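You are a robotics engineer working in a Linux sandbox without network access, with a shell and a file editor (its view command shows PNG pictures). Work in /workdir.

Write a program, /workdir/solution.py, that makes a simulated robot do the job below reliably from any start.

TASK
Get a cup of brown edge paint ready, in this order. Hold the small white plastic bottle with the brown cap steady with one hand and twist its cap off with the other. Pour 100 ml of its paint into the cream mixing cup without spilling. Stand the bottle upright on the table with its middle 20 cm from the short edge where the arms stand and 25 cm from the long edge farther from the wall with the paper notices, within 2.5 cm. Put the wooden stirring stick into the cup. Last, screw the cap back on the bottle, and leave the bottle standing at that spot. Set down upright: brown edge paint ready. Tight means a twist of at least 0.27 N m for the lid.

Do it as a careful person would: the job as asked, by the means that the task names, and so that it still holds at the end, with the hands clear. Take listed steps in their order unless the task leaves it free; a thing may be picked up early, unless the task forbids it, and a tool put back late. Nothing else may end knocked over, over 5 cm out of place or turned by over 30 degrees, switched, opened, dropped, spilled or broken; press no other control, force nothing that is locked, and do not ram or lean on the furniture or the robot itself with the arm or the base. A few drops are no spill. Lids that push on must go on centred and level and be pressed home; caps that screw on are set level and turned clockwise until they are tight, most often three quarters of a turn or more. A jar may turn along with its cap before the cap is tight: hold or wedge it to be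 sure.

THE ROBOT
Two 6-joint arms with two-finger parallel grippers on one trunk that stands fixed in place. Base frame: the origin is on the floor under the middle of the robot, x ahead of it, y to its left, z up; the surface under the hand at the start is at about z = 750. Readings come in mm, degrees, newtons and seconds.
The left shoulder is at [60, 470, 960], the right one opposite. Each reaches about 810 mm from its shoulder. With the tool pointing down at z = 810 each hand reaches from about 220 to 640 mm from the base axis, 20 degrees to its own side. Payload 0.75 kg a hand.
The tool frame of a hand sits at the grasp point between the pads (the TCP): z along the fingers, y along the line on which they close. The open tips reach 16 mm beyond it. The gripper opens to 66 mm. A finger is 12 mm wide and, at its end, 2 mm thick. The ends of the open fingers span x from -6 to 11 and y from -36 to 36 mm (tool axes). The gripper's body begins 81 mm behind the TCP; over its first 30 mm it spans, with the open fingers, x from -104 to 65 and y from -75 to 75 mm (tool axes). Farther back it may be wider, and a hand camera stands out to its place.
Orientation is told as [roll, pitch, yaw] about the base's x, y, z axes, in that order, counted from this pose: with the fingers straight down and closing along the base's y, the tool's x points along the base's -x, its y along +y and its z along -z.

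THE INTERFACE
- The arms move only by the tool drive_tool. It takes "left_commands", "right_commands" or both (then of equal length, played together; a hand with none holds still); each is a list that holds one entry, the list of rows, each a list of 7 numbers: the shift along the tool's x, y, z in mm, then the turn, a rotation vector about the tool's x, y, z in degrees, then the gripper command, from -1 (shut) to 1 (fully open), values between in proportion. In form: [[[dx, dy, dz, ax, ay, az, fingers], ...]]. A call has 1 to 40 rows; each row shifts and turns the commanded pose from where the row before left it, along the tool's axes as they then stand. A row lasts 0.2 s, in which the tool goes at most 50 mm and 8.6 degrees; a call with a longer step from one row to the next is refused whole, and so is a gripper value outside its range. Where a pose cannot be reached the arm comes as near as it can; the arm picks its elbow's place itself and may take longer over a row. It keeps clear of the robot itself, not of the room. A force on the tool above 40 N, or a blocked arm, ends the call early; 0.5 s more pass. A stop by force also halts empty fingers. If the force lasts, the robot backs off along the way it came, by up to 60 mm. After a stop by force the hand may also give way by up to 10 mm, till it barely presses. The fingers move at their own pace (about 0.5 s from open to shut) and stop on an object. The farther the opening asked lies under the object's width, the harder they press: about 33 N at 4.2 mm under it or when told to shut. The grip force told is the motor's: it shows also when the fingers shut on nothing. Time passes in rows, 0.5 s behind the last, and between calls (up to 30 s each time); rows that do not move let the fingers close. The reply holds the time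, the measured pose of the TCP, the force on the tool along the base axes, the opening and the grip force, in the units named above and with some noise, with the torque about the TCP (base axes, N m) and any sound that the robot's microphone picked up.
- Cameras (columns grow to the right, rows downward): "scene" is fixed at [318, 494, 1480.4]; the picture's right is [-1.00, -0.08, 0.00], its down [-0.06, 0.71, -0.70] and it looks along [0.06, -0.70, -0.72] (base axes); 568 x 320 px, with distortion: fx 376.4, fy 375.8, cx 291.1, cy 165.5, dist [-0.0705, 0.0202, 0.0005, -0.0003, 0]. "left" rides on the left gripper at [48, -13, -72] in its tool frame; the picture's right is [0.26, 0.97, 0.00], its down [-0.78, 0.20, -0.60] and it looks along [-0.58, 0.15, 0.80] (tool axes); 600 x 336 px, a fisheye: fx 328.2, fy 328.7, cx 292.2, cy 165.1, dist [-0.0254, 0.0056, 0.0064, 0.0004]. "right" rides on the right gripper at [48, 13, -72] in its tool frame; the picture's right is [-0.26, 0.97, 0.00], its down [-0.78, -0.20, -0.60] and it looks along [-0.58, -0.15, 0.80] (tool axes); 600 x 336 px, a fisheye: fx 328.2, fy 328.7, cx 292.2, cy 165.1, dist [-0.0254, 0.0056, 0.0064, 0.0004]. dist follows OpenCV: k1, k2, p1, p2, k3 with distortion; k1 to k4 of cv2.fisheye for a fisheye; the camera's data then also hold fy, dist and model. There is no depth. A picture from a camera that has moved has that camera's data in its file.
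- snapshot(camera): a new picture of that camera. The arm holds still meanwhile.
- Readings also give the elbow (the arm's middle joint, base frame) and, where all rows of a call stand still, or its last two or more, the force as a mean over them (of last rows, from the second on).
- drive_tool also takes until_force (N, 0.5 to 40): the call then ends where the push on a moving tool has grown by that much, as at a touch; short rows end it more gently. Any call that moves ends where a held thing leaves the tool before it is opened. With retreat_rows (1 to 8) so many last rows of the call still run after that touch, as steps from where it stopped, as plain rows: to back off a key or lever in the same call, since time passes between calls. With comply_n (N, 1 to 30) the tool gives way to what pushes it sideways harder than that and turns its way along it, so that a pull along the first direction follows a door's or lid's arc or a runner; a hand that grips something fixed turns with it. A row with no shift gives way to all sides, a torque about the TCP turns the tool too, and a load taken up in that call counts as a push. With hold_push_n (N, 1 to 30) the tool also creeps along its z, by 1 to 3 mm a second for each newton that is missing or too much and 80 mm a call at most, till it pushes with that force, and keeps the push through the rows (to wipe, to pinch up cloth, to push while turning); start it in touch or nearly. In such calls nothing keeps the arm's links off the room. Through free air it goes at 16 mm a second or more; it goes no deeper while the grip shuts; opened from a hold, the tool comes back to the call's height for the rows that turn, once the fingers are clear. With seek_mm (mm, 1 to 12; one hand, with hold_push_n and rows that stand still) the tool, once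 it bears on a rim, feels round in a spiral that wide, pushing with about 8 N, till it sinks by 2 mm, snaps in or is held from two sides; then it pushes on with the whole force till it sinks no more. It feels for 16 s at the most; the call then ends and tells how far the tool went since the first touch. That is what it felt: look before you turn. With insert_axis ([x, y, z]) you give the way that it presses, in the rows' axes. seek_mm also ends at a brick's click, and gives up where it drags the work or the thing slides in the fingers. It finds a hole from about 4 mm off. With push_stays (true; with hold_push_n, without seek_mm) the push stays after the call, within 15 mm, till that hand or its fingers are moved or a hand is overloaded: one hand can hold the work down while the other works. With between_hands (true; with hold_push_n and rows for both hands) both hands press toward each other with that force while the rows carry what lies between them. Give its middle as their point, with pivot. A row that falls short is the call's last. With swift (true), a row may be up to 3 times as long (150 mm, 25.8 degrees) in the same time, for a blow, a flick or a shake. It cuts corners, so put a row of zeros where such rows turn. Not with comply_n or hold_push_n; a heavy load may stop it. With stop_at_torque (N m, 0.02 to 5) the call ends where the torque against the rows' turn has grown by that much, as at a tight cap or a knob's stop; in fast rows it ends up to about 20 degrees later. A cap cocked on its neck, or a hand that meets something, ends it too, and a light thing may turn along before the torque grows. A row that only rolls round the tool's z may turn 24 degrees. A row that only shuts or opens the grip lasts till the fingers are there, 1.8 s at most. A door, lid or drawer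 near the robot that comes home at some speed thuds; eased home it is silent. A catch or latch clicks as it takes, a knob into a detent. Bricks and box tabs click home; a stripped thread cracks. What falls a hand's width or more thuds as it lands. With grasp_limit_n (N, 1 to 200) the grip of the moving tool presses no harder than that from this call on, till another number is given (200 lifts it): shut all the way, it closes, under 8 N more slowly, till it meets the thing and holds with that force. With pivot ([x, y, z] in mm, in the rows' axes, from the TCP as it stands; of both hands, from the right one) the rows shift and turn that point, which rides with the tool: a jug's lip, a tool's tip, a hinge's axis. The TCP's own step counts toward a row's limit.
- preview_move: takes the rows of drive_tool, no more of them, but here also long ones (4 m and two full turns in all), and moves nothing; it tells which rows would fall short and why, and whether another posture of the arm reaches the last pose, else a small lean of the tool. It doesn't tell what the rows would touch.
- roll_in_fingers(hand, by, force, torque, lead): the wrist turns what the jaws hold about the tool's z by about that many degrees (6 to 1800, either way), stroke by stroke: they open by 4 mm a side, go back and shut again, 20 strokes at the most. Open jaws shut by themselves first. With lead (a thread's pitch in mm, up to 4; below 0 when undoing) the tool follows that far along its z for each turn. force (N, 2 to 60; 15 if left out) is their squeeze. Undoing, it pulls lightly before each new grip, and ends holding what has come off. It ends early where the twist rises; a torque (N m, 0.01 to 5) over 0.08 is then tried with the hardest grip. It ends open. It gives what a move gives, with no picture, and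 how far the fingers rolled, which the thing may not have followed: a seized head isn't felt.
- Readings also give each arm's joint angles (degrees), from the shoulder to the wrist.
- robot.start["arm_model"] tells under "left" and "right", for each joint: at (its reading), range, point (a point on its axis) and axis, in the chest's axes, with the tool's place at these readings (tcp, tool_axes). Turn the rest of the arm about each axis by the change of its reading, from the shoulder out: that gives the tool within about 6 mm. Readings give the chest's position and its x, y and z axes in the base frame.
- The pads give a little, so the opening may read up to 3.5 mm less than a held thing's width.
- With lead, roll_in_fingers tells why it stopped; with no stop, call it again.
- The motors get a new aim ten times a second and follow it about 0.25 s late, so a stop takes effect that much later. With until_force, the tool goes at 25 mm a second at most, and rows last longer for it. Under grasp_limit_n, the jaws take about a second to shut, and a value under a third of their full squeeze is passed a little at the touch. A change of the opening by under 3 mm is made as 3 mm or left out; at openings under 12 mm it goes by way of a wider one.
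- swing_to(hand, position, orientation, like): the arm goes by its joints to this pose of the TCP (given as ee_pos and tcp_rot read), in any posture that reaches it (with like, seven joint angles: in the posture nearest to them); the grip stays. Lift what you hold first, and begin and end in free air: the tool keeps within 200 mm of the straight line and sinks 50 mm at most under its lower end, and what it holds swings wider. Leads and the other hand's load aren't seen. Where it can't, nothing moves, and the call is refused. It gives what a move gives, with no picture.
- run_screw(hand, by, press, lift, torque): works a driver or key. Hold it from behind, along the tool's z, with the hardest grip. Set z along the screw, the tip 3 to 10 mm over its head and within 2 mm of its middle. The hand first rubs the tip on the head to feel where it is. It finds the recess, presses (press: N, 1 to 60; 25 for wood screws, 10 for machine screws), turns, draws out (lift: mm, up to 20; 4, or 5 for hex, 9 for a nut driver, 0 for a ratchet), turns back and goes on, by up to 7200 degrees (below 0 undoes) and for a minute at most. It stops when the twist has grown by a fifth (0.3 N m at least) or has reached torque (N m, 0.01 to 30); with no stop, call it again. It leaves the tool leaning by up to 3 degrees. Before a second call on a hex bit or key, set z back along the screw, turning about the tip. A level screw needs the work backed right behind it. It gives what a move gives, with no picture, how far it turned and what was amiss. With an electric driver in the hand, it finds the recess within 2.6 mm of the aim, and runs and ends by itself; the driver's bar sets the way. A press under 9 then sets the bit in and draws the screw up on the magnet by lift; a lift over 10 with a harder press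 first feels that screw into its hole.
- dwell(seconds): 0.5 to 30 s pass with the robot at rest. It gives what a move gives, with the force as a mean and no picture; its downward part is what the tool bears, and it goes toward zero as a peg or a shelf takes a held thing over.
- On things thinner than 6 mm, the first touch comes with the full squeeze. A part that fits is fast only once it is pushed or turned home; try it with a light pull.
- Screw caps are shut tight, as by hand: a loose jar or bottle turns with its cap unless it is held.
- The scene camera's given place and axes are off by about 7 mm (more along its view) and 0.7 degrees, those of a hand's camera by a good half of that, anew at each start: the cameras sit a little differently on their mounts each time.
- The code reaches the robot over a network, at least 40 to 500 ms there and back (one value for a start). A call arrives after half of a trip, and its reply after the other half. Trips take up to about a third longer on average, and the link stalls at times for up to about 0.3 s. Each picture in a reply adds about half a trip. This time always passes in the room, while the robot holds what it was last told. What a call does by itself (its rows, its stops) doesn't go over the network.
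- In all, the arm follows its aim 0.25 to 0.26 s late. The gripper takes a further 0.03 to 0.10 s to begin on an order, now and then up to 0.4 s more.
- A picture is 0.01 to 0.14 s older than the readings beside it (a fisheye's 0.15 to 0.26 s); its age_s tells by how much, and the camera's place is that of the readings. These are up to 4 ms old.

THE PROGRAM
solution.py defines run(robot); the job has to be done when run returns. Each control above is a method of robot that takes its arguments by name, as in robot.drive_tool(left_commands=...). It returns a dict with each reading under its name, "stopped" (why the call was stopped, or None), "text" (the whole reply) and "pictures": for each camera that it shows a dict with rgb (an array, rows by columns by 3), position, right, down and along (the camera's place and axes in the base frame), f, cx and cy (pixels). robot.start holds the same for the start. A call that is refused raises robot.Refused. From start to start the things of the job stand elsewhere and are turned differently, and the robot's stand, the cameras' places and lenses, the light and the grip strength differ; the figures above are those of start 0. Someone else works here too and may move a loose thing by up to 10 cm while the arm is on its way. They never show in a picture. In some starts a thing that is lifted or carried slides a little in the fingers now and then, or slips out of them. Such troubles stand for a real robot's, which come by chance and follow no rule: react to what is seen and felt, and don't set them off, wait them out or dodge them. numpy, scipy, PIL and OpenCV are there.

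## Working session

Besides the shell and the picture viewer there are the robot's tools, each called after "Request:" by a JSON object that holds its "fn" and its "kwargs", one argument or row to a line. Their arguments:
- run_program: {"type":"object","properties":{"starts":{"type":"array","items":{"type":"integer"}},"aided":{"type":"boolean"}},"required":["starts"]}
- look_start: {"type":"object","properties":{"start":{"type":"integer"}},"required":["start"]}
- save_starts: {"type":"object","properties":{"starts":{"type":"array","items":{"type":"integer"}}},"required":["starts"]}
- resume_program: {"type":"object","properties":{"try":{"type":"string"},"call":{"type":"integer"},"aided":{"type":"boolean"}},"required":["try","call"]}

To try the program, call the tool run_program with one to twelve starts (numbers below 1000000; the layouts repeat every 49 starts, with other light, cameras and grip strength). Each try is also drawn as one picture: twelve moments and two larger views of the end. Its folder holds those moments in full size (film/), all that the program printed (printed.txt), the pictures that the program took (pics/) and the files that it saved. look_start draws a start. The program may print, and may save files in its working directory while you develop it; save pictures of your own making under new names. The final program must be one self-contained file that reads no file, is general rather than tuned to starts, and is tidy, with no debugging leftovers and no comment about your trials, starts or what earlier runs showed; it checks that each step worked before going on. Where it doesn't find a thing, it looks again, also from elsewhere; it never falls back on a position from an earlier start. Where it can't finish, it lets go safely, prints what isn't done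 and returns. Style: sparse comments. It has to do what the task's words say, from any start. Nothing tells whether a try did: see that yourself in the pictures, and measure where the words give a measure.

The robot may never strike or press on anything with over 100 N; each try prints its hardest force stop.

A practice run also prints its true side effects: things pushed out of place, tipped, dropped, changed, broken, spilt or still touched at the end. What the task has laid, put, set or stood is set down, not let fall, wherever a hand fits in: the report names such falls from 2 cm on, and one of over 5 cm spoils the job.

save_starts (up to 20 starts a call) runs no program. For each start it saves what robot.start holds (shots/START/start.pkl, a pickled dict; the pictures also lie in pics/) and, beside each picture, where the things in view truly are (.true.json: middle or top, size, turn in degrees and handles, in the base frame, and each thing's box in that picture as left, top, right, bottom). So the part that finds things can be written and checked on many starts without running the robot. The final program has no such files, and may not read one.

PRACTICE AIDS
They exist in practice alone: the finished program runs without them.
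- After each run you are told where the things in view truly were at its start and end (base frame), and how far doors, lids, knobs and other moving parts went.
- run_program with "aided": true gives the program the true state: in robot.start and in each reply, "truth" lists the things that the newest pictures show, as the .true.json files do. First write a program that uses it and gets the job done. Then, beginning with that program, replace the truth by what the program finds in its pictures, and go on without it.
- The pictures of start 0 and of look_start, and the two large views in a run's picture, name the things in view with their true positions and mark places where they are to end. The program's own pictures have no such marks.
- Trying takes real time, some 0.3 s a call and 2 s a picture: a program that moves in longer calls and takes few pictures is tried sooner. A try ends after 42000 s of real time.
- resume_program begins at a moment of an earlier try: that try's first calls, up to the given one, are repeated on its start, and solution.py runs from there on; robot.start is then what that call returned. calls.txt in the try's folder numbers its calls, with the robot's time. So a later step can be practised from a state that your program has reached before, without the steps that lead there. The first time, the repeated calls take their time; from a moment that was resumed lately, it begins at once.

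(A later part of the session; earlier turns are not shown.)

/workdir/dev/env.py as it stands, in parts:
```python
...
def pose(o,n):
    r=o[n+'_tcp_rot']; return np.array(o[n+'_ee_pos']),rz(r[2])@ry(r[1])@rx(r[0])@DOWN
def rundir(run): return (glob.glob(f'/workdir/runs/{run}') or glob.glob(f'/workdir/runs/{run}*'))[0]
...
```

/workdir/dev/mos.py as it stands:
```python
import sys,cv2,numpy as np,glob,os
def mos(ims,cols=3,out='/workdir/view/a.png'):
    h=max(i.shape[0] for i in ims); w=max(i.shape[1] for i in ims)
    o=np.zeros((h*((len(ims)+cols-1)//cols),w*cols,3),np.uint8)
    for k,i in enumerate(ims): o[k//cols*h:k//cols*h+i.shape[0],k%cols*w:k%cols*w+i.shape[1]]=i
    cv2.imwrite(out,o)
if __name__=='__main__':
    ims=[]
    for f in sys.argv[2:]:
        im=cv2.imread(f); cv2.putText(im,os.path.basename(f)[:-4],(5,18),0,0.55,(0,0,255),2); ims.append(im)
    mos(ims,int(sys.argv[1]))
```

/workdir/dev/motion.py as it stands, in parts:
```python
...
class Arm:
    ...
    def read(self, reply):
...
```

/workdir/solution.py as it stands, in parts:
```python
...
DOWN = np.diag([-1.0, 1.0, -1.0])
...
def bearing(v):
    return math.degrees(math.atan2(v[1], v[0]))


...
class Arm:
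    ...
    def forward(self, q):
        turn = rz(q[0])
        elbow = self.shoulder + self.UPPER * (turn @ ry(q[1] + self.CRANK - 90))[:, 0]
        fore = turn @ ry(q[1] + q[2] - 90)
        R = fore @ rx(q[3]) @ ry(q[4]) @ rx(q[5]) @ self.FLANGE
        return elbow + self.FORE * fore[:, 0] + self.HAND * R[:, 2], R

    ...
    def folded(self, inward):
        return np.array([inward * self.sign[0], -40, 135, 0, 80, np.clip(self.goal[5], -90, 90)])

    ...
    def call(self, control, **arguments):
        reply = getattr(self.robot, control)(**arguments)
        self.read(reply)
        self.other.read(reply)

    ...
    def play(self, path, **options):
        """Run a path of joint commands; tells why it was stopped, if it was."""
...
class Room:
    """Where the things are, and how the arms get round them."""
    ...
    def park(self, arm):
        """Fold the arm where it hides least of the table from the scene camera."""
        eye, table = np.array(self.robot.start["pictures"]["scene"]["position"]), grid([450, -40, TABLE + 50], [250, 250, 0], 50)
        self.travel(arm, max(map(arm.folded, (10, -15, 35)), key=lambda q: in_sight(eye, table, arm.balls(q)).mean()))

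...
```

```bash
cd /workdir; ls runs | tail -30; cat dev/env.py dev/mock.py dev/jumps.py dev/notes.py dev/ed.py
```

```text
021_start7
022_start13
023_start13
023_start17
023_start7
024_start1
024_start17
024_start2
024_start20
024_start21
024_start29
024_start38
024_start40
024_start46
024_start7
025_start21
026_start21
027_start21
028_start7
029_start2
030_start10036
030_start1041
030_start2042
030_start3058
030_start4007
030_start5019
030_start6073
030_start7011
030_start8029
030_start9056
import sys; sys.path.insert(0,'/workdir/dev')
exec(''.join(open(f'/workdir/dev/{n}.py').read() for n in PARTS))
import pickle,glob,os
from lib import start,draw,truth
from mos import mos
np.set_printoptions(precision=2,suppress=True,linewidth=200)
def note(*a): pass
def pose(o,n):
    r=o[n+'_tcp_rot']; return np.array(o[n+'_ee_pos']),rz(r[2])@ry(r[1])@rx(r[0])@DOWN
def rundir(run): return (glob.glob(f'/workdir/runs/{run}') or glob.glob(f'/workdir/runs/{run}*'))[0]
def loadlog(run):
    d=rundir(run); log=pickle.load(open(d+'/log.pkl','rb'))
    if isinstance(log,list): return dict(enumerate(log))
    for c in('scene','left','right'):
        fs=sorted(glob.glob(f'{d}/pics/*_{c}.png'),key=lambda f:int(os.path.basename(f).split('_')[0]))
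        ps=[o['pictures'][c] for i,(n,k,o) in sorted(log.items()) if c in o['pictures']]
        for p,f in zip(ps[::-1],fs[::-1]): p['rgb']=cv2.imread(f)[:,:,::-1]
    return log
def views(run,first=None):
    log=loadlog(run); st=(loadlog(first) if first else log)[0][2]
    cal={n:calibrate_mount(st['pictures'][n],*pose(st,n),st[n+'_grip_width'])[:2] for n in('left','right')}; cal['scene']=((0,0,0),(0,0,0))
    out={}; last=st
    for i,(n,k,o) in sorted(log.items()):
        if 'left_ee_pos' in o: last=o
        for c in o['pictures'] if n=='snapshot' else ['scene'] if i==0 and not first else []:
            v=View(o['pictures'][c],*cal[c]); v.i=i; v.cam=c; v.last=last; v.truth={t['name']:t for t in o.get('truth',[])}; out[i]=v
            if c!='scene':
                v.p,v.H=pose(last,c); v.w=last[c+'_grip_width']
                for sg in(1,-1): v.hide_hull(((FINGER+[0,v.w/2,0])*[1,sg,1])@v.H.T+v.p)
    return out
def zoom(v,pts,c=None,half=75,k=4,extra=None,txt=''):
    c=np.nanmean(pts,0) if c is None else c; x0=np.round(c-half).astype(int)
    im=cv2.warpAffine(v.rgb.astype(np.uint8)[:,:,::-1].copy(),np.array([[k,0,-(x0[0]-.5)*k-.5],[0,k,-(x0[1]-.5)*k-.5]],float),(int(2*half*k),)*2,flags=cv2.INTER_CUBIC)
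    draw(im,pts-x0,k)
    if extra is not None: draw(im,extra-x0,k,(0,255,0))
    cv2.putText(im,txt,(4,16),0,.5,(255,0,0),2)
    return im
def full(v,red=None,green=None,k=1,txt=''):
    im=cv2.resize(v.rgb.astype(np.uint8)[:,:,::-1].copy(),None,fx=k,fy=k,interpolation=cv2.INTER_CUBIC)
    if red is not None and len(red): draw(im,v.project(red),k)
    if green is not None and len(green): draw(im,v.project(green),k,(0,255,0))
    cv2.putText(im,f'{v.i} {txt}',(4,16),0,.5,(255,0,0),2)
    return im
PARTS=['motion','body','vision','shapes','plan','job','steps','finish']; exec(open('/workdir/dev/env.py').read())
import time,traceback
NOTES=[]
def note(*a): NOTES.append(a)
class Fake:
    def __init__(s,n): s.start=start(n); s.T=truth(n)
def put(self,q): self.q=np.array(q,float); self.p,self.R=self.fk(self.q)
def fplay(self,path,**o): self.cmd=np.array(path[-1]); put(self,self.goal)
Arm.play=fplay
def ffollow(self,points,**o):
    self.goal=np.array(points[-1],float); self.cmd=self.goal.copy(); put(self,self.goal)
    low=0
    if self.holds=='bottle' and (self.R@self.up)[2]>.99: low=898-(self.p+self.R@self.mouth)[2]
    elif self.name=='left' and self.p[2]<790: low=max(750-(self.p+self.R@[x,0,16.5])[2] for x in(-2,8))
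    if low>0: put(self,self.inverse(self.p+low*UP,self.R,self.q+self.offset)-self.offset)
Arm.follow=ffollow; Arm.settle=lambda *a,**k:None
def frelax(s): s.goal=s.q.copy()
Arm.relax=frelax
def fgrip(s,o,**k): s.width=o if o else (31.9 if s.name=='right' else 51 if s.p[2]>800 else 13)
Arm.grip=fgrip
find_stick.share=0,0
class M(Job):
    def look(s,camera,cap=False):
        v=View(s.robot.start['pictures'][camera],camera); return v
    def spot_bottle(s,*a): s.mouth=s.mouth if s.mouth is not None else s.m0.copy(); return True
    def spot_cup(s,*a): s.cup=s.c0.copy() if s.cup is None else s.cup; return Sighting(s.cup,UP,1,None)
    def spot_stick(s,*a): t=s.robot.T['stirring stick']; s.stick=np.r_[t['centre'][:2],t['yaw']]+s.jit[2]*[1,1,.5]; return True
    def sight_bottle(s,arm,reach): return True
    def cap_in_hand(s): pass
    def rake(s):
        path,draw=s.plan(s.left,s.rakes(),'the RAKE',need=5,touching=('table',)); s.travel(s.left,path[0]); s.left.follow(path); s.jit[2]-=draw*(1-12/norm(draw)); s.find_again('stick',s.left)
    def sight_handle(s,v): return True
    def cup_moved(s,v=None): return False
    def tighten(s): s.right.follow([s.right.goal+[0,0,0,0,0,260]]); return True
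    def find_table(s):
        c=np.r_[s.t0[:2],750]; h=s.t0[2]
        for corner,heading,distance in((np.array([230,130,750.]),0,330),(c,h,210)):
            poses=s.viewpoints(s.left, corner + rz(heading) @ [25, -35, 0], [distance], [89], [0], ((0, -0.17), (0, 0.1)))
            s.peer(s.left, poses, corner_outline([*corner[:2], heading, heading])[0])
        s.known['table'][:]=s.t0
    def pour(s):
        R,H,rim=s.bring_to_cup(); [s.tilt_to(R,H,t) for t in(50,100,0)]
def setup(n,seed=0,moved=0):
    r=Fake(n); j=M(r); T=r.T; rng=np.random.default_rng(seed*100+n)
    j.jit=rng.normal(0,3,(3,3))*[1,1,0]*(seed>0)+0.
    if seed:
        for a in j.arms.values(): a.offset=rng.normal(0,1,6)*Estimate.HAND[:6]; put(a,a.q)
    j.m0=np.r_[T['brown paint bottle']['centre'][:2],898.]+j.jit[0]; j.c0=np.r_[T['mixing cup']['centre'][:2],840.]+j.jit[1]
    t=T.get('steel table',dict(top=[880,-170,750],yaw=-90)); h=t['yaw']+90; c=np.array(t['top'])+rz(h)@[-630,380,0]; j.t0=np.r_[c[:2],h]
    while moved:
        d=rz(rng.uniform(0,360))[:,0]*rng.uniform(40,100); m,c=(j.m0+d,j.c0) if moved==1 else (j.m0,j.c0+d)
        j.known['table'][:]=j.t0; j.spot_stick()
        if norm((m-c)[:2])>85 and j.on_table(np.array([m,c]),45,400).all() and norm((c-j.spot())[:2])>75 and min(np.linalg.norm((stick_outline(j.stick)[0]-x)[:,:2],axis=1).min() for x in(m,c))>40: j.m0,j.c0=m,c; break
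    return j
STEPS='survey make_room hold_bottle uncap pour stand_bottle take_stick dip_stick regrip screw_cap leave'.split()
def short(a):
    if a[0]=='cup shift': return f'CUP {a[1]} {a[2]} {a[4][:2].round()}'
    if a[0]=='plan': return f'{"CARRY" if a[1][0]=="c" else a[1].split()[-1]}:{a[2]}/{a[4]}' if a[1]!='look' and (a[2]>60 or 'RAKE' in a[1] or a[4]<12 or a[1][0]=='c') else ''
    return f'P:{a[2]},{a[3]}/{a[4]}{a[5]}' if a[0]=='pour way' else ''
if __name__=='__main__':
  seed,moved=([int(a) for a in sys.argv[2:]]+[0,0])[:2]
  for n in eval(sys.argv[1]):
    NOTES.clear(); t0=time.time(); err=''
    try:
        j=setup(n,seed,moved)
        for step in STEPS: getattr(j,step)()
    except Stuck as e: err=f'FAIL {step}: {e} {j.mouth[:2].round()} {j.cup[:2].round()} {j.spot()[:2].round()}'
    except Exception: err=traceback.format_exc()
    print(n,err,round(time.time()-t0),'|',' '.join(filter(None,map(short,NOTES))),flush=True)
PARTS=['motion']; exec(open('/workdir/dev/env.py').read())
NAMES={'brown paint bottle':'bottle','lid':'lid','mixing cup':'cup','stirring stick':'stick'}
class Rb: pass
for d in sorted(glob.glob(f'/workdir/runs/{sys.argv[1]}*')):
    log=pickle.load(open(d+'/log.pkl','rb')); last={}; o0=log[0][2]; out=[]
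    marks=pickle.load(open(d+'/marks.pkl','rb'))
    try: st=pickle.loads(list(marks.values())[-1])[1]
    except Exception as e:
        import re
        class U(pickle.Unpickler):
            def find_class(s,m,n): return (lambda *a:None) if 'run_path' in m else super().find_class(m,n)
        import io; st=U(io.BytesIO(list(marks.values())[-1])).load()[1]
    r=Rb(); r.start=o0; arms={h:Arm(r,h) for h in('left','right')}
    for a,s in zip(arms.values(),st): a.offset=s['offset']
    for i,(n,k,o) in sorted(log.items()):
        if 'left_ee_pos' in o:
            o0=o
            for a in arms.values(): a.read(o)
        if not o['pictures']: continue
        for t in o.get('truth',[]):
            nm=NAMES.get(t['name'])
            if not nm: continue
            c=np.array(t['centre']); h=dict(lid='right',cup=None).get(nm,'left')
            holder=h if h and o0[h+'_gripper_force']>10 and o0[h+'_grip_width']>5 and norm(c-arms[h].p)<(75 if nm=='stick' else 35) else None
            rel=(c-arms[h].p)@arms[h].R if holder else c
            if nm in last:
                h0,r0,i0=last[nm]
                if h0==holder and norm(rel-r0)>(5 if holder else 6) and not(nm=='lid' and holder!='right'): out.append(f'{nm}@{i0}-{i} {holder or ""}{(rel-r0).round()}')
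            last[nm]=holder,rel,i
    print(os.path.basename(d),'; '.join(out)[:600])
import sys,glob,re
run=sys.argv[1]; a=sys.argv[2] if len(sys.argv)>2 else ''; b=sys.argv[3] if len(sys.argv)>3 else None
for d in sorted(glob.glob(f'/workdir/runs/{run}') or glob.glob(f'/workdir/runs/{run}*')):
    on=not a; last={}; k=0; print('>>',d)
    for l in open(d+'/notes.txt'):
        l=l.rstrip()
        if '=====' in l:
            if a and l.endswith(a): on=True
            if b and l.endswith(b): on=False
        if not on or not l: continue
        if ' truth ' in l:
            out=[]
            for n,c,t in re.findall(r'(\w+)(\[.*?\])/(\d+)',l):
                v=eval(c)+[int(t)]
                if (n not in last or max(abs(x-y) for x,y in zip(v,last[n]))>1) and not(n=='bottle' and v[3]>25 and n in last and last[n][3]>25): out.append(f'{n}{c}/{t}'); last[n]=v
            if out: print('   T',' '.join(out))
            continue
        if re.search(r's (watch|pour) [0-9]',l):
            if ' pour ' in l: print('('+' '.join(l.split()[4:6])+')',end='')
            continue
        print(re.sub(r'\s+',' ',l).replace('np.float64','')[:230])
def sub(f,a,b,n=1):
    f=f if '/' in f else f'/workdir/dev/{f}.py'
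    s=open(f).read(); assert a in s,(f,a); open(f,'w').write(s.replace(a,b) if n==0 else s.replace(a,b,n))
def cut(f,a,b,new=''):
    f=f'/workdir/dev/{f}.py'; s=open(f).read(); i=s.index(a); j=s.index(b,i) if b else len(s); open(f,'w').write(s[:i]+new+s[j:])
```

```bash
cd /workdir; python dev/notes.py 030_start8029 stand_bottle take_stick | grep -v " learn .*True" | cut -c1-170; python dev/notes.py 030_start8029 regrip | grep -v " learn .*True" | grep -v "twist\|hook" | cut -c1-170; python dev/jumps.py 030_start8029
```

```text
>> /workdir/runs/030_start8029
#188 265s ===== stand_bottle
   T bottle[456, 24, 865]/1 cup[532, 85, 795]/0 stick[338, 111, 752]/0 lid[229, -443, 995]/7
#190 270s plan carry the bottle 26 gap 22 [-59. 51. 87. 2. -40. -1.]
   T bottle[404, -93, 844]/1
#198 280s down 20 [ 3.2 -5.7 -13.2] [-8. 15. 8.]
   T bottle[414, -105, 824]/0 lid[227, -444, 993]/6
#203 286s sight left [ 414.47 -111.44 898.54] [ 2.3 -1.77] 0.67 tool [-15.21 0.85 73.67] dq [ 0.4 -0.1 0.3 -2.4 -1.2 0.4]
#203 286s spot [399.61 -94.83 898. ] [ 414.47 -111.44 898.54]
>> /workdir/runs/030_start8029
#245 342s ===== regrip
#246 343s plan the bottle 22 gap 40 [-59. 56. 80. 0. -37. 1.]
   T bottle[414, -105, 824]/0 cup[532, 85, 795]/0 stick[528, 101, 819]/121 lid[226, -444, 994]/7
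#249 353s sight left [ 414.41 -112.01 898.88] [ 0.97 -1.21] 0.78 tool [-47.15 -0.61 75.89] dq [ 0.3 -0.1 0.3 -2.3 -1.2 0.4]
#257 360s sight left [ 413.71 -111. 899.1 ] [ 1.1 -0.95] 0.76 tool [-61.04 0.92 33.97] dq [ 0.3 -0.1 0.3 -2.3 -1.2 0.5]
#264 367s sight left [ 412.46 -109.53 898.16] [ 0.27 -0.03] 0.83 tool [-69.45 -0.04 7.68] dq [ 0.4 -0.1 0.3 -2.3 -1.2 0.5]
#272 376s closed left 47.9
#273 376s ===== screw_cap
#273 376s plan the bottle's mouth 1 gap 40 [ 45. 33. 72. 3. 74. -139.]
   T bottle[415, -106, 826]/0 lid[409, -106, 964]/1
#275 384s cap in hand [ 0.89 0.17 7.15 -0.45 1.21] 0.72 [ 0.35 -0.18 8.01]
#276 384s sight right [ 411.46 -110.17 896.48] [-2.06 -0.06] 0.79 tool [ 5.29 0.3 74.03] dq [ 0.6 0.3 0. -2.7 0.7 3.4]
   T lid[412, -110, 926]/11
#281 390s sight right [ 412.14 -109.77 898.27] [-0.39 0.14] 0.75 tool [ 1.99 0.51 34.46] dq [ 0.6 0.3 0.1 -2.7 0.7 3.5]
   T lid[415, -105, 899]/1
#300 433s STOPPED drive_tool stopped in row 10 (right hand): the torque grew by the amount asked; the commanded pose is now the measured one
   T bottle[416, -107, 831]/1 lid[415, -107, 900]/1
#302 434s ===== leave
#306 442s plan carry the bottle 6 gap 40 [-60. 51. 86. -1. -39. 1.]
   T bottle[402, -97, 846]/1 lid[401, -97, 916]/1
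#314 450s down 20 [ 4.3 -3.5 -11.9] [-10. 14. 8.]
   T bottle[411, -102, 824]/0 lid[411, -102, 894]/0
#319 456s sight left [ 407.12 -104.05 896.67] [ 4.21 -4. ] 0.55 tool [-2.32 2.32 67.86] dq [ 0.3 -0.1 0.3 -2.3 -1.2 0.6]
#320 462s FELL SHORT p_rot: [6.7, 0.5, -79.7]
right_ft_force: [4.9, 0.7, 0.7]
right_torque: [0.05, 0.14, 0.01]
right_grip_width: 65.8
right_gripper_force: 0.2
right_joint angles: [8.6, -41.9, 0.0, 135.7, 0.8, 79.5, 88.2]
right_elbow: [-93.9, -493.0, 1222.7]
left joints allow a turn about the tool's z of: [200.0, -250.0]
chest position: [-0.0, -0.0, 960.0]
chest axes: [[1.0, 0.0, 0.0], [0.0, 1.0, 0.0], [0.0, 0.0, 1.0]]
#321 466s off spot [ 7.6 -9. -1.33]
#321 466s cpu 23.25
030_start8029 lid@104-108 right[2. 4. 4.]; stick@227-229 left[ 2. -5. -4.]; lid@273-275 right[-1. -6. -2.]; lid@294-302 right[1. 7. 1.]
```

```bash
cd /workdir; python dev/notes.py 030_start2042 leave | grep -v " learn .*True" | cut -c1-230; grep -A3 "FELL SHORT" runs/030_start2042/notes.txt | cut -c1-600 | head -20
```

```text
>> /workdir/runs/030_start2042
#374 620s ===== leave
   T bottle[453, -138, 824]/0 cup[483, 0, 795]/0 stick[496, 10, 819]/58 lid[453, -138, 894]/0
#382 632s sight left [ 445.1 -138.4 898.87] [ 2.03 -0.48] 0.7 tool [-60.05 9.58 71.57] dq [-0.5 0.2 -0.1 1.9 2.5 -0.6]
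#383 638s FELL SHORT _rot: [6.3, 0.6, -79.9]
right_ft_force: [5.3, 2.0, 1.8]
right_torque: [-0.09, 0.19, 0.02]
right_grip_width: 66.0
right_gripper_force: 0.2
right_joint angles: [9.0, -41.5, 0.0, 135.3, 0.7, 79.9, 88.8]
right_elbow: [-92.1, -494.1, 1224.0]
left joints allow a turn about the tool's z of: [100.0, -310.0]
chest position: [-0.0, -0.0, 960.1]
chest axes: [[1.0, 0.0, 0.0], [0.0, 1.0, 0.0], [0.0, 0.0, 1.0]]
#384 643s FELL SHORT _rot: [6.4, 0.6, -79.9]
right_ft_force: [4.9, 1.7, 1.3]
right_torque: [-0.11, 0.15, -0.05]
right_grip_width: 66.0
right_gripper_force: 0.1
right_joint angles: [9.0, -41.5, 0.0, 135.3, 0.8, 79.9, 88.8]
right_elbow: [-92.1, -494.1, 1224.0]
left joints allow a turn about the tool's z of: [90.0, -330.0]
chest position: [-0.0, -0.0, 960.1]
chest axes: [[1.0, 0.0, 0.0], [0.0, 1.0, 0.0], [0.0, 0.0, 1.0]]
#385 646s FELL SHORT p_rot: [6.4, 0.6, -79.9]
right_ft_force: [4.5, 1.9, 1.3]
right_torque: [-0.07, 0.12, 0.0]
right_grip_width: 66.0
right_gripper_force: 0.1
right_joint angles: [9.0, -41.6, 0.0, 135.3, 0.8, 79.9, 88.8]
right_elbow: [-93.0, -493.9, 1224.3]
left joints allow a turn about the tool's z of: [110.0, -330.0]
chest position: [-0.0, -0.0, 960.1]
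chest axes: [[1.0, 0.0, 0.0], [0.0, 1.0, 0.0], [0.0, 0.0, 1.0]]
#385 646s Traceback (most recent call last):
 File "solution.py", line 1864, in run
 r=getattr(job,step)()
 File "solution.py", line 1818, in leave
 self.park(left)
 ~~~~~~~~~^^^^^^
 File "solution.py", line 863, in park
 self.travel(arm, max(map(arm.folded, (10, -15, 35)), key=lambda q: in_sight(eye, table, arm.balls(q)).mean()))
 ~~~~~~~~~~~^^^^^^^^^^^^^^^^^^^^^^^^^^^^^^^^^^^^^^^^^^^^^^^^^^^^^^^^^^^^^^^^^^^^^^^^^^^^^^^^^^^^^^^^^^^^^^^^^^^
 File "solution.py", line 854, in travel
 self.check(arm, stopped)
 ~~~~~~~~~~^^^^^^^^^^^^^^
 File "solution.py", line 858, in check
 raise Stuck(f"the {arm.name} hand was stopped: {stopped}")
<run_path>.Stuck: the left hand was stopped: a pose was out of reach
#385 646s cpu 41.41
#383 638s FELL SHORT _rot: [6.3, 0.6, -79.9]
right_ft_force: [5.3, 2.0, 1.8]
right_torque: [-0.09, 0.19, 0.02]
right_grip_width: 66.0
--
#384 643s FELL SHORT _rot: [6.4, 0.6, -79.9]
right_ft_force: [4.9, 1.7, 1.3]
right_torque: [-0.11, 0.15, -0.05]
right_grip_width: 66.0
--
#385 646s FELL SHORT p_rot: [6.4, 0.6, -79.9]
right_ft_force: [4.5, 1.9, 1.3]
right_torque: [-0.07, 0.12, 0.0]
right_grip_width: 66.0
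```

```bash
cd /workdir; cat > dev/q1.py <<'E'
PARTS=['motion']; exec(open('/workdir/dev/env.py').read())
log=pickle.load(open(rundir(sys.argv[1])+'/log.pkl','rb'))
a,b=int(sys.argv[2]),int(sys.argv[3]); h=sys.argv[4] if len(sys.argv)>4 else 'left'
for i in range(a,b+1):
    n,k,o=log[i]
    if h+'_ee_pos' in o:
        rows=k.get(h+'_commands',[[]])[0]
        print(i,n,len(rows),o[h+'_ee_pos'],o[h+'_tcp_rot'],np.delete(o[h+'_joint angles'],2),o[h+'_grip_width'],o[h+'_ft_force'],[ (kk,o[kk]) for kk in o if 'reach' in kk or kk=='sound'])
    else: print(i,n,k,[(t['name'][-6:],np.round(t['centre']),round(t.get('tilt',0))) for t in o.get('truth',[]) if t['name'] in('brown paint bottle','lid','mixing cup')])
E
python dev/q1.py 030_start2042 380 385 | cut -c1-700; python dev/q1.py 030_start8029 190 203 | cut -c1-260;  python dev/q1.py 030_start8029 319 321 | cut -c1-700
```

```text
380 drive_tool 2 [453.9, -130.3, 830.2] [13.1, -76.2, -40.3] [ 66.7  66.1  54.   74.5 -40.3 -62.2] 66.0 [-5.5, 11.3, 2.3] []
381 drive_tool 10 [380.5, -88.9, 860.8] [19.1, -76.6, -46.9] [ 72.6  50.4  81.6  66.8 -48.9 -48.9] 66.0 [7.1, -20.1, -10.4] []
382 snapshot {'camera': 'left'} [('bottle', array([ 453., -138.,  824.]), 0), ('ng cup', array([483.,   0., 795.]), 0), ('lid', array([ 453., -138.,  894.]), 0)]
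383 drive_tool 40 [236.0, -121.0, 1234.5] [-87.0, -70.6, 14.9] [ 74.   11.3  79.6  95.4  -1.7 -76.1] 66.0 [4.2, -18.3, -5.7] [('left hand out of reach, approached as far as the arm can', "row 22 (row 22: the arm can't take that pose from this posture; short by 17.0 mm and 5.0 degrees)")]
384 drive_tool 40 [140.6, 214.4, 1585.3] [-157.7, -43.9, 78.2] [ 74.  -30.5  77.8 113.4  -2.3 -93.9] 66.0 [-1.1, -9.1, 9.3] [('left hand out of reach, approached as far as the arm can', "row 19 (row 19: the arm can't take that pose from this posture; short by 21.0 mm and 6.0 degrees)")]
385 drive_tool 34 [133.5, 214.9, 1586.9] [-159.3, -43.9, 77.9] [  74.4  -30.7   77.9  129.3   -0.8 -109.8] 66.0 [-3.3, -9.3, 12.5] [('left hand out of reach, approached as far as the arm can', 'row 8 (row 8: joint 4 at its end (1 is at the shoulder); short by 17.0 mm and 5.0 degrees)')]
190 snapshot {'camera': 'scene'} [('bottle', array([456.,  24., 865.]), 1), ('ng cup', array([532.,  85., 795.]), 0), ('lid', array([ 229., -443.,  995.]), 7)]
191 drive_tool 11 [403.8, -110.4, 856.2] [7.9, -81.9, -68.5] [ 58.9  51.1  85.6  -2.5 -38.7   0.6] 48.6 [-7.9, 14.9, 7.1] []
192 drive_tool 1 [401.7, -111.2, 855.8] [5.8, -82.4, -66.3] [ 59.2  51.3  85.6  -1.9 -39.4   0.5] 48.6 [3.2, -4.1, 3.2] []
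193 drive_tool 1 [398.9, -110.1, 852.3] [5.6, -82.0, -66.7] [ 59.2  51.3  86.1  -2.8 -39.6   1.1] 48.6 [9.4, -16.7, -10.6] []
194 drive_tool 1 [400.5, -109.2, 852.4] [5.3, -82.1, -65.8] [ 59.2  51.3  86.2  -2.  -39.6   0.6] 48.6 [5.4, -8.7, -10.7] []
195 drive_tool 1 [398.9, -110.2, 853.7] [2.2, -82.2, -63.1] [ 59.2  51.2  86.2  -2.7 -39.5   1.5] 48.6 [3.9, -7.5, -12.6] []
196 drive_tool 1 [399.6, -110.3, 854.7] [1.9, -82.2, -62.7] [ 59.2  51.1  86.2  -2.5 -39.5   1.4] 48.6 [0.1, 0.1, -8.5] []
197 snapshot {'camera': 'left'} [('bottle', array([404., -93., 844.]), 1), ('ng cup', array([532.,  85., 795.]), 0), ('lid', array([ 228., -443.,  994.]), 7)]
198 drive_tool 7 [401.4, -113.4, 836.2] [7.7, -82.3, -68.6] [ 59.2  54.3  84.   -2.4 -40.7   0.5] 48.6 [-7.7, 14.9, 8.1] []
199 drive_tool 1 [404.9, -117.1, 841.7] [7.7, -82.8, -68.2] [ 59.2  54.4  82.8  -1.9 -40.    0.3] 48.6 [-6.1, 9.5, 0.2] []
200 drive_tool 1 [408.1, -119.9, 847.1] [8.1, -83.4, -68.3] [ 59.2  54.4  81.7  -1.4 -39.5   0. ] 48.6 [-6.5, 10.5, 0.2] []
201 drive_tool 2 [408.5, -120.7, 847.8] [8.6, -83.4, -68.7] [ 59.2  54.4  81.5  -1.4 -39.3  -0.1] 66.1 [-5.8, 9.6, -1.1] []
202 drive_tool 10 [365.6, -54.7, 885.2] [5.7, -84.9, -65.8] [ 59.6  40.2 105.5  -0.6 -50.6  -0.2] 66.1 [9.2, -14.3, -9.4] []
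203 snapshot {'camera': 'left'} [('bottle', array([ 414., -105.,  824.]), 0), ('ng cup', array([532.,  85., 795.]), 0), ('lid', array([ 227., -444.,  993.]), 6)]
319 snapshot {'camera': 'left'} [('bottle', array([ 411., -102.,  824.]), 0), ('ng cup', array([532.,  85., 795.]), 0), ('lid', array([ 411., -102.,  894.]), 0)]
320 drive_tool 38 [322.0, 7.9, 1118.8] [-0.1, -74.1, -60.2] [ 60.5  -1.4 108.4   8.   -1.1  -8. ] 65.8 [4.6, -6.5, -1.8] [('left hand out of reach, approached as far as the arm can', "row 21 (row 21: the arm can't take that pose from this posture; short by 11.0 mm and 3.0 degrees)")]
321 drive_tool 18 [226.5, 441.5, 1008.2] [-0.2, -7.1, -10.3] [  9.3 -41.8 135.    0.3  79.7  -1.1] 65.8 [10.1, -3.0, 4.1] []
```

```bash
cd /workdir; for d in runs/030_*; do echo $d $(grep "FELL SHORT" $d/notes.txt | cut -d' ' -f1 | tr '\n' ' '); done; grep -l swing_to runs/*/calls.txt | head; cat > dev/q2.py <<'E'
PARTS=['motion']; exec(open('/workdir/dev/env.py').read())
for d in sorted(glob.glob('/workdir/runs/030*')+glob.glob('/workdir/runs/024*')):
    log=pickle.load(open(d+'/log.pkl','rb'))
    for i,(n,k,o) in sorted(log.items()):
        for kk in o:
            if 'reach' in kk: print(d[-9:],i,kk[:5],np.delete(o[kk.split()[0]+'_joint angles'],2),o[kk][:110])
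E
python dev/q2.py
```

```text
runs/030_start10036 #159 #309
runs/030_start1041 #25
runs/030_start2042 #383 #384 #385
runs/030_start3058 #336
runs/030_start4007 #279
runs/030_start5019 #301
runs/030_start6073 #290
runs/030_start7011
runs/030_start8029 #30 #33 #320
runs/030_start9056 #166 #288
4_start20 25 right [ 10.1 -40.7 135.    6.5  -1.   82.5] row 39 (row 39: the arm can't take that pose from this posture; short by 18.0 mm and 5.0 degrees)
4_start29 252 left  [ 60.8   3.  102.7  18.4  -1.2 -12.2] row 21 (row 21: the arm can't take that pose from this posture; short by 16.0 mm and 5.0 degrees)
4_start29 253 left  [ 59.8   0.8 103.8  25.9  -1.2 -19.9] row 2 (row 2: the arm can't take that pose from this posture; short by 18.0 mm and 5.0 degrees)
tart10036 159 right [  9.3 -41.6 135.2 -10.3  -1.  -78.5] row 37 (row 37: the arm can't take that pose from this posture; short by 17.0 mm and 5.0 degrees)
tart10036 309 left  [ 37.5   0.5 123.5  15.   -1.6 -13.7] row 14 (row 14: the arm can't take that pose from this posture; short by 17.0 mm and 5.0 degrees)
start1041 25 right [-15.2 -40.8 135.9  -3.2  -0.3  93.8] row 31 (row 31: the arm can't take that pose from this posture; short by 10.0 mm and 3.0 degrees)
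start2042 383 left  [ 74.   11.3  79.6  95.4  -1.7 -76.1] row 22 (row 22: the arm can't take that pose from this posture; short by 17.0 mm and 5.0 degrees)
start2042 384 left  [ 74.  -30.5  77.8 113.4  -2.3 -93.9] row 19 (row 19: the arm can't take that pose from this posture; short by 21.0 mm and 6.0 degrees)
start2042 385 left  [  74.4  -30.7   77.9  129.3   -0.8 -109.8] row 8 (row 8: joint 4 at its end (1 is at the shoulder); short by 17.0 mm and 5.0 degrees)
start3058 336 left  [ 55.   13.7 116.9  18.1  -1.4 -21.9] row 17 (row 17: the arm can't take that pose from this posture; short by 15.0 mm and 5.0 degrees)
start4007 279 left  [ 54.7  -4.7 123.5   3.   -0.7 -10.3] row 21 (row 21: the arm can't take that pose from this posture; short by 15.0 mm and 4.0 degrees)
start5019 301 left  [ 44.5   7.2 113.4   7.8  -1.   -9.8] row 15 (row 15: the arm can't take that pose from this posture; short by 16.0 mm and 5.0 degrees)
start6073 290 left  [ 39.    5.  104.3  24.4  -1.5 -23.3] row 16 (row 16: the arm can't take that pose from this posture; short by 16.0 mm and 5.0 degrees)
start8029 30 left  [ 40.8 -14.  120.2 -10.2   0.2   9.3] row 21 (row 21: the arm can't take that pose from this posture; short by 14.0 mm and 4.0 degrees)
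start8029 33 left  [ 58.4  -0.1 112.7 -12.4   1.4  10.5] row 17 (row 17: the arm can't take that pose from this posture; short by 17.0 mm and 5.0 degrees)
start8029 320 left  [ 60.5  -1.4 108.4   8.   -1.1  -8. ] row 21 (row 21: the arm can't take that pose from this posture; short by 11.0 mm and 3.0 degrees)
start9056 166 right [  9.3 -41.3 135.2 -12.2  -1.  -77.1] row 37 (row 37: the arm can't take that pose from this posture; short by 17.0 mm and 5.0 degrees)
start9056 288 left  [ 35.4   1.  123.1   9.7  -1.  -10.3] row 14 (row 14: the arm can't take that pose from this posture; short by 15.0 mm and 4.0 degrees)
```

```bash
cd /workdir; cat > dev/x7.py <<'E'

np.set_printoptions(precision=2,suppress=True,linewidth=200)
def note(*a): print(*a)
def rpy(R):
    M=R@DOWN
    return [math.degrees(math.atan2(M[2,1],M[2,2])),math.degrees(-math.asin(M[2,0])),bearing(M[:,0])]
def swing(a,q):
    p,R=a.forward(q); t=a.reply['clock']
    try:
        a.call('swing_to',hand=a.name,position=p.tolist(),orientation=rpy(R),like=np.insert(q*a.sign,2,0).tolist())
    except a.robot.Refused as e:
        print('refused',q,e); return
    print('swing',q,'->',a.q-q,round(a.reply['clock']-t,1),a.reply['stopped'],a.reply['text'][:200].replace('\n','|'))
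    a.cmd,a.goal=q.copy(),q.copy()
def run(robot):
    r=Room(robot); L,R=r.left,r.right
    r.park(R)
    for base in([-55,5,110,-18,0,20],[-74,11,80,-95,0,76],[-35,-20,125,10,0,-80]):
        b=np.array(base,float); e=np.eye(6)[4]
        swing(L,b+25*e)
        for s in(-20,20,-12,12):
            swing(L,b+s*e)
        swing(L,L.q.copy())
        for d in(3,-3):
            L.play([L.cmd+d*np.linspace(0,1,4)[i] for i in(1,2,3)]); print('   lag',L.q-L.cmd)
    swing(L,L.folded(10))
    b=R.q.copy()
    for s in(20,-20,20,80):
        b[4]=s; swing(R,b.copy())
E
cat dev/{motion,body,vision,shapes,plan,x7}.py > solution.py
```

```text
(no output)
```

Request:
{"fn": "run_program", "kwargs": {
  "starts": [7],
  "aided": true
}}

```text
start 7: the program ran to its end; ended at 50 s after 30 calls; force stops 0; side effects: none; picture: runs/031_start7/film.png
truly, at the start (base frame, mm): brown paint bottle middle [301.0, -144.0, 824.0], turned 167.0 degrees; mixing cup middle [484.0, 10.0, 795.0], turned -48.0 degrees; steel table top [830.0, -220.0, 750.0], turned -90.0 degrees; stirring stick middle [345.0, 10.0, 752.0], turned 158.0 degrees; lid middle [301.0, -144.0, 893.0], turned 167.0 degrees; leather tab middle [378.0, -317.0, 761.0], turned 74.0 degrees; leather tab middle [385.0, -340.0, 763.0], turned 6.0 degrees; leather tab middle [408.0, -299.0, 758.0], turned -36.0 degrees; leather tab middle [409.0, -277.0, 757.0], turned 5.0 degrees; leather tab middle [388.0, -325.0, 759.0], turned -56.0 degrees; leather tab middle [382.0, -270.0, 754.0], turned 33.0 degrees; leather tab middle [419.0, -258.0, 758.0], turned 1.0 degrees; leather tab middle [362.0, -342.0, 761.0], turned -64.0 degrees; leather tab middle [416.0, -268.0, 756.0], turned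 -33.0 degrees; leather tab middle [414.0, -295.0, 757.0], turned 11.0 degrees; leather tab middle [370.0, -275.0, 752.0], turned 75.0 degrees
truly, at the end (base frame, mm): brown paint bottle middle [301.0, -144.0, 824.0], turned 167.0 degrees; mixing cup middle [484.0, 10.0, 795.0], turned -48.0 degrees; stirring stick middle [345.0, 10.0, 752.0], turned 158.0 degrees; pink paint box flap middle [264.0, -452.0, 807.0], turned to -0.0 degrees (shut 0.0, open 115.0); edge paint box middle [260.0, -494.0, 788.0], turned -95.0 degrees; pink box roller middle [258.0, -524.0, 794.0], turned to 0.0 degrees (shut 0.0, open 360.0); round bamboo stand middle [274.0, -498.0, 759.0], turned -90.0 degrees; leather tab middle [240.0, -368.0, 751.0], turned -58.0 degrees; leather tab middle [325.0, -418.0, 755.0], turned -63.0 degrees; leather tab middle [321.0, -375.0, 760.0], turned -30.0 degrees; leather tab middle [319.0, -396.0, 754.0], turned -45.0 degrees; leather tab middle [332.0, -376.0, 758.0], turned 3.0 degrees; leather tab middle [343.0, -399.0, 759.0], turned -43.0 degrees; leather tab middle [323.0, -382.0, 753.0], turned -13.0 degrees; leather tab middle [344.0, -436.0, 755.0], turned -35.0 degrees; leather tab middle [339.0, -423.0, 752.0], turned 10.0 degrees
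truly, parts that move: pink paint box flap turns from 0 (shut) to 115 (open) degrees: -0 at the start, -0 to -0 on the way, -0 at the end; pink box roller turns from 0 (shut) to 360 (open) degrees: 0 at the start, 0 to 0 on the way, 0 at the end
ft_gripper_force: 0.1|lef
swing [-35. -20. 125.  10. -12. -80.] -> [-0.01  1.45  0.19  0.79  0.73 -0.69] 1.5 None clock: 34.9|left_ee_pos: [422.6, 207.1, 1158.2]|left_tcp_rot: [-84.1, -19.6, 50.9]|left_ft_force: [7.1, -7.4, 1.6]|left_torque: [0.19, 0.4, 0.14]|left_grip_width: 66.0|left_gripper_force: 0.0|left_joi
swing [-35. -20. 125.  10.  12. -80.] -> [ 0.03  1.39  0.24  0.89 -0.37 -0.88] 1.3 None clock: 36.2|left_ee_pos: [412.6, 232.7, 1083.5]|left_tcp_rot: [-60.3, -18.4, 47.3]|left_ft_force: [10.3, -6.3, -1.7]|left_torque: [-0.3, -0.27, -0.06]|left_grip_width: 66.0|left_gripper_force: 0.0|lef
swing [-34.97 -18.61 125.24  10.89  11.63 -80.88] -> [-0.02  0.    0.07 -0.66  0.33  0.42] 0.9 None clock: 37.1|left_ee_pos: [411.7, 232.8, 1081.8]|left_tcp_rot: [-59.9, -18.1, 47.2]|left_ft_force: [-0.2, -2.8, 7.3]|left_torque: [0.32, 0.33, 0.02]|left_grip_width: 66.0|left_gripper_force: 0.0|left_j
   lag [-0.04 -0.04  0.   -0.28 -0.04  0.15]
   lag [ 0.18  1.53  1.07  0.29  0.1  -0.34]
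swing [-10.   -40.   135.     0.    80.   -80.88] -> [-0.12  0.9  -0.15  0.18 -0.34 -0.03] 2.1 None clock: 42.1|left_ee_pos: [229.3, 440.4, 1001.2]|left_tcp_rot: [-4.5, -0.9, 70.8]|left_ft_force: [10.9, -2.8, 3.2]|left_torque: [0.07, -0.47, 0.02]|left_grip_width: 66.0|left_gripper_force: 0.0|left_jo
swing [  9.86 -41.92 135.9    0.19  20.    31.75] -> [ 0.14 -0.03  0.1   0.02  0.61  0.04] 2.1 None clock: 44.2|left_ee_pos: [228.4, 440.5, 1000.6]|left_tcp_rot: [-4.3, -0.8, 70.8]|left_ft_force: [11.1, -2.5, 2.2]|left_torque: [0.01, -0.4, -0.03]|left_grip_width: 66.0|left_gripper_force: 0.0|left_jo
swing [  9.86 -41.92 135.9    0.19 -20.    31.75] -> [ 0.07 -0.02  0.21  0.92  1.02 -1.04] 1.7 None clock: 45.9|left_ee_pos: [228.1, 440.6, 1000.4]|left_tcp_rot: [-4.3, -0.8, 70.8]|left_ft_force: [9.7, -1.9, 0.9]|left_torque: [0.01, -0.35, -0.01]|left_grip_width: 66.0|left_gripper_force: 0.0|left_jo
swing [  9.86 -41.92 135.9    0.19  20.    31.75] -> [ 0.2   0.02  0.2  -1.19 -0.55  1.43] 1.7 None clock: 47.6|left_ee_pos: [228.2, 440.5, 1000.0]|left_tcp_rot: [-4.2, -0.8, 70.8]|left_ft_force: [8.9, -1.2, 0.8]|left_torque: [0.04, -0.36, -0.07]|left_grip_width: 66.0|left_gripper_force: 0.1|left_jo
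swing [  9.86 -41.92 135.9    0.19  80.    31.75] -> [ 0.02  0.    0.24  0.03 -0.35 -0.15] 2.0 None clock: 49.6|left_ee_pos: [227.9, 440.6, 999.9]|left_tcp_rot: [-4.2, -0.8, 70.8]|left_ft_force: [7.8, -1.3, 0.9]|left_torque: [0.0, -0.26, -0.03]|left_grip_width: 66.0|left_gripper_force: 0.0|left_join
```

```bash
cd /workdir; cut -c1-125 runs/031_start7/printed.txt | sed 's/None clock.*//'
```

```text
swing [-55.   5. 110. -18.  25.  20.] -> [-0.06  2.23 -0.21  0.01  0.68 -0.04] 2.4 
swing [-55.   5. 110. -18. -20.  20.] -> [-0.11  2.1   0.01 -0.72  0.85  0.8 ] 1.8 
swing [-55.   5. 110. -18.  20.  20.] -> [-0.    2.07  0.05 -0.09  0.04  0.1 ] 1.7 
swing [-55.   5. 110. -18. -12.  20.] -> [-0.03  2.02  0.1  -0.44  0.41  0.31] 1.5 
swing [-55.   5. 110. -18.  12.  20.] -> [-0.01  2.    0.16 -0.3  -0.52  0.29] 1.3 
swing [-55.01   7.   110.16 -18.3   11.48  20.29] -> [ 0.02  0.    0.2  -1.77  0.14  2.13] 1.0 
   lag [-0.2   0.06 -0.01 -0.45 -0.18  0.17]
   lag [-0.07  2.18  1.02  1.28  0.24 -1.2 ]
swing [-74.  11.  80. -95.  25.  76.] -> [ 0.01  0.17  0.88  0.72 -0.6  -0.46] 2.4 
swing [-74.  11.  80. -95. -20.  76.] -> [-0.04  0.3   0.59 -0.75  0.3   0.54] 1.8 
swing [-74.  11.  80. -95.  20.  76.] -> [ 0.01  0.29  0.56  0.71 -0.28 -0.43] 1.7 
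swing [-74.  11.  80. -95. -12.  76.] -> [ 0.04  0.36  0.5  -0.74  0.78  0.6 ] 1.5 
swing [-74.  11.  80. -95.  12.  76.] -> [ 0.09  0.35  0.5   0.91 -0.32 -0.7 ] 1.3 
swing [-73.91  11.35  80.5  -94.09  11.68  75.3 ] -> [-0.02  0.25 -0.04  0.04  0.11 -0.08] 0.9 
   lag [-0.06  0.28  0.01 -0.77 -0.1   0.65]
   lag [ 0.2   2.48  0.86  1.46  0.17 -1.26]
swing [-35. -20. 125.  10.  25. -80.] -> [-0.28  1.61 -0.18  0.04  0.08 -0.27] 2.9 
swing [-35. -20. 125.  10. -20. -80.] -> [ 0.04  1.56  0.11  1.07  0.73 -1.19] 1.7 
swing [-35. -20. 125.  10.  20. -80.] -> [ 0.04  1.46  0.17  0.45 -0.41 -0.48] 1.7 
swing [-35. -20. 125.  10. -12. -80.] -> [-0.01  1.45  0.19  0.79  0.73 -0.69] 1.5 
swing [-35. -20. 125.  10.  12. -80.] -> [ 0.03  1.39  0.24  0.89 -0.37 -0.88] 1.3 
swing [-34.97 -18.61 125.24  10.89  11.63 -80.88] -> [-0.02  0.    0.07 -0.66  0.33  0.42] 0.9 
   lag [-0.04 -0.04  0.   -0.28 -0.04  0.15]
   lag [ 0.18  1.53  1.07  0.29  0.1  -0.34]
swing [-10.   -40.   135.     0.    80.   -80.88] -> [-0.12  0.9  -0.15  0.18 -0.34 -0.03] 2.1 
swing [  9.86 -41.92 135.9    0.19  20.    31.75] -> [ 0.14 -0.03  0.1   0.02  0.61  0.04] 2.1 
swing [  9.86 -41.92 135.9    0.19 -20.    31.75] -> [ 0.07 -0.02  0.21  0.92  1.02 -1.04] 1.7 
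swing [  9.86 -41.92 135.9    0.19  20.    31.75] -> [ 0.2   0.02  0.2  -1.19 -0.55  1.43] 1.7 
swing [  9.86 -41.92 135.9    0.19  80.    31.75] -> [ 0.02  0.    0.24  0.03 -0.35 -0.15] 2.0 
```

```bash
cd /workdir; cat > dev/q3.py <<'E'
PARTS=['motion']; exec(open('/workdir/dev/env.py').read())
import re
for run in sys.argv[1:]:
    d=rundir(run); log=pickle.load(open(d+'/log.pkl','rb')); N=open(d+'/notes.txt').read()
    for m in re.finditer(r'#(\d+) \d+s cup shift (\w+).*',N):
        print(run,m.group(0)); h=m.group(2); a=int(m.group(1))
        for i in range(a,a+32):
            n,k,o=log[i]
            if h+'_ee_pos' in o: last=o
            for t in o.get('truth',[]):
                if t['name']=='mixing cup' and o['pictures']:
                    p,R=pose(last,h); print('  ',i,k.get('camera'),t['centre'],t.get('tilt'),t.get('yaw'),'tcp',p,'y',R[:,1],'z',R[:,2],last[h+'_grip_width'], {a:b for a,b in t.items() if a not in('centre','tilt','yaw','name','box','size')})
E
python dev/q3.py 030_start7011 030_start2042 030_start1041 | cut -c1-230; python dev/notes.py 030_start7011 make_room hold_bottle | grep -v " learn .*True" | cut -c1-150
```

```text
030_start7011 #27 68s cup shift left 81 [400.94  70.48 840.  ] [36.37 21.    0.  ]
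>> /workdir/runs/030_start7011
#26 68s ===== make_room
   T bottle[343, -45, 824]/0 cup[402, 68, 795]/0 stick[286, 100, 752]/0
#27 68s cup shift left 81 [400.94 70.48 840. ] [36.37 21. 0. ]
   T lid[343, -45, 893]/0
   T cup[397, 69, 798]/5
#39 92s down 15 [ -0. -1.2 -13.7] [ 4. -4. 8.]
#40 94s down 18 [ 1.1 -1. -13.7] [-1. 2. 10.]
   T cup[437, 89, 798]/6
   T cup[428, 97, 795]/0Traceback (most recent call last):
  File "/workdir/dev/q3.py", line 12, in <module>
    p,R=pose(last,h); print('  ',i,k.get('camera'),t['centre'],t.get('tilt'),t.get('yaw'),'tcp',p,'y',R[:,1],'z',R[:,2],last[h+'_grip_width'], {a:b for a,b in t.items() if a not in('centre','tilt','yaw','name','box','size')})
             ^^^^
NameError: name 'last' is not defined. Did you mean: 'list'?
```

```bash
cd /workdir; sed -i 's/range(a,a+32)/range(a+1,a+26)/; s/^import re/import re; last=None/; s/and o\[.pictures.\]:/and o["pictures"] and last:/' dev/q3.py; python dev/q3.py 030_start7011 030_start2042 030_start1041 | cut -c1-200
```

```text
030_start7011 #27 68s cup shift left 81 [400.94  70.48 840.  ] [36.37 21.    0.  ]
   30 left [402.0, 68.0, 795.0] 0 -98.0 tcp [352.1 165.7 903.3] y [ 0.79  0.61 -0.05] z [ 0.27 -0.42 -0.86] 66.0 {'foot_top_z': [750.0, 840.0]}
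   37 left [397.0, 69.0, 798.0] 5 -105.0 tcp [422.1  90.  836.7] y [ 0.79  0.61 -0.05] z [ 0.27 -0.43 -0.86] 2.8 {'foot_top_z': [750.0, 847.0]}
   42 left [437.0, 89.0, 798.0] 6 -105.0 tcp [461.7 111.4 835.7] y [ 0.79  0.61 -0.06] z [ 0.28 -0.44 -0.86] 3.1 {'foot_top_z': [749.0, 847.0]}
   47 scene [428.0, 97.0, 795.0] 0 -138.0 tcp [ 226.4  442.5 1004.1] y [0.58 0.81 0.04] z [ 0.11 -0.03 -0.99] 66.0 {'foot_top_z': [750.0, 840.0]}
   51 left [428.0, 97.0, 795.0] 0 -138.0 tcp [292.2  20.4 859.2] y [0.86 0.52 0.03] z [ 0.51 -0.83 -0.22] 66.0 {'foot_top_z': [750.0, 840.0]}
   52 scene [428.0, 97.0, 795.0] 0 -138.0 tcp [292.2  20.4 859.2] y [0.86 0.52 0.03] z [ 0.51 -0.83 -0.22] 66.0 {'foot_top_z': [750.0, 840.0]}
030_start2042 #81 219s cup shift left 94 [440.57 -18.41 840.  ] [36.37 21.    0.  ]
   84 left [449.0, -18.0, 795.0] 0 76.0 tcp [405.2  78.3 906.9] y [ 0.77  0.63 -0.1 ] z [ 0.28 -0.47 -0.84] 66.0 {'foot_top_z': [750.0, 840.0]}
   98 left [448.0, -17.0, 798.0] 5 75.0 tcp [473.3   4.4 839.5] y [ 0.77  0.63 -0.1 ] z [ 0.28 -0.47 -0.84] 3.1 {'foot_top_z': [749.0, 846.0]}
   103 left [484.0, 3.0, 798.0] 6 75.0 tcp [510.8  25.2 839.6] y [ 0.77  0.63 -0.1 ] z [ 0.28 -0.47 -0.84] 3.4 {'foot_top_z': [749.0, 847.0]}
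030_start1041 #28 85s cup shift left 87 [394.56   4.98 840.  ] [36.37 21.    0.  ]
   31 left [398.0, 4.0, 795.0] 0 11.0 tcp [315.3  77.5 898. ] y [0.81 0.59 0.07] z [ 0.34 -0.36 -0.87] 66.0 {'foot_top_z': [750.0, 840.0]}
   40 left [398.0, 9.0, 798.0] 6 30.0 tcp [369.2  -8.7 832.2] y [0.8  0.6  0.06] z [ 0.34 -0.37 -0.87] 3.6 {'foot_top_z': [749.0, 848.0]}
   45 left [437.0, 28.0, 798.0] 7 29.0 tcp [407.3  10.8 832.5] y [0.81 0.59 0.07] z [ 0.35 -0.38 -0.86] 3.6 {'foot_top_z': [748.0, 849.0]}
   50 scene [436.0, 30.0, 795.0] 0 25.0 tcp [ 224.7  440.7 1004.2] y [ 0.11  0.99 -0.02] z [ 0.1  -0.03 -0.99] 65.7 {'foot_top_z': [750.0, 840.0]}
```

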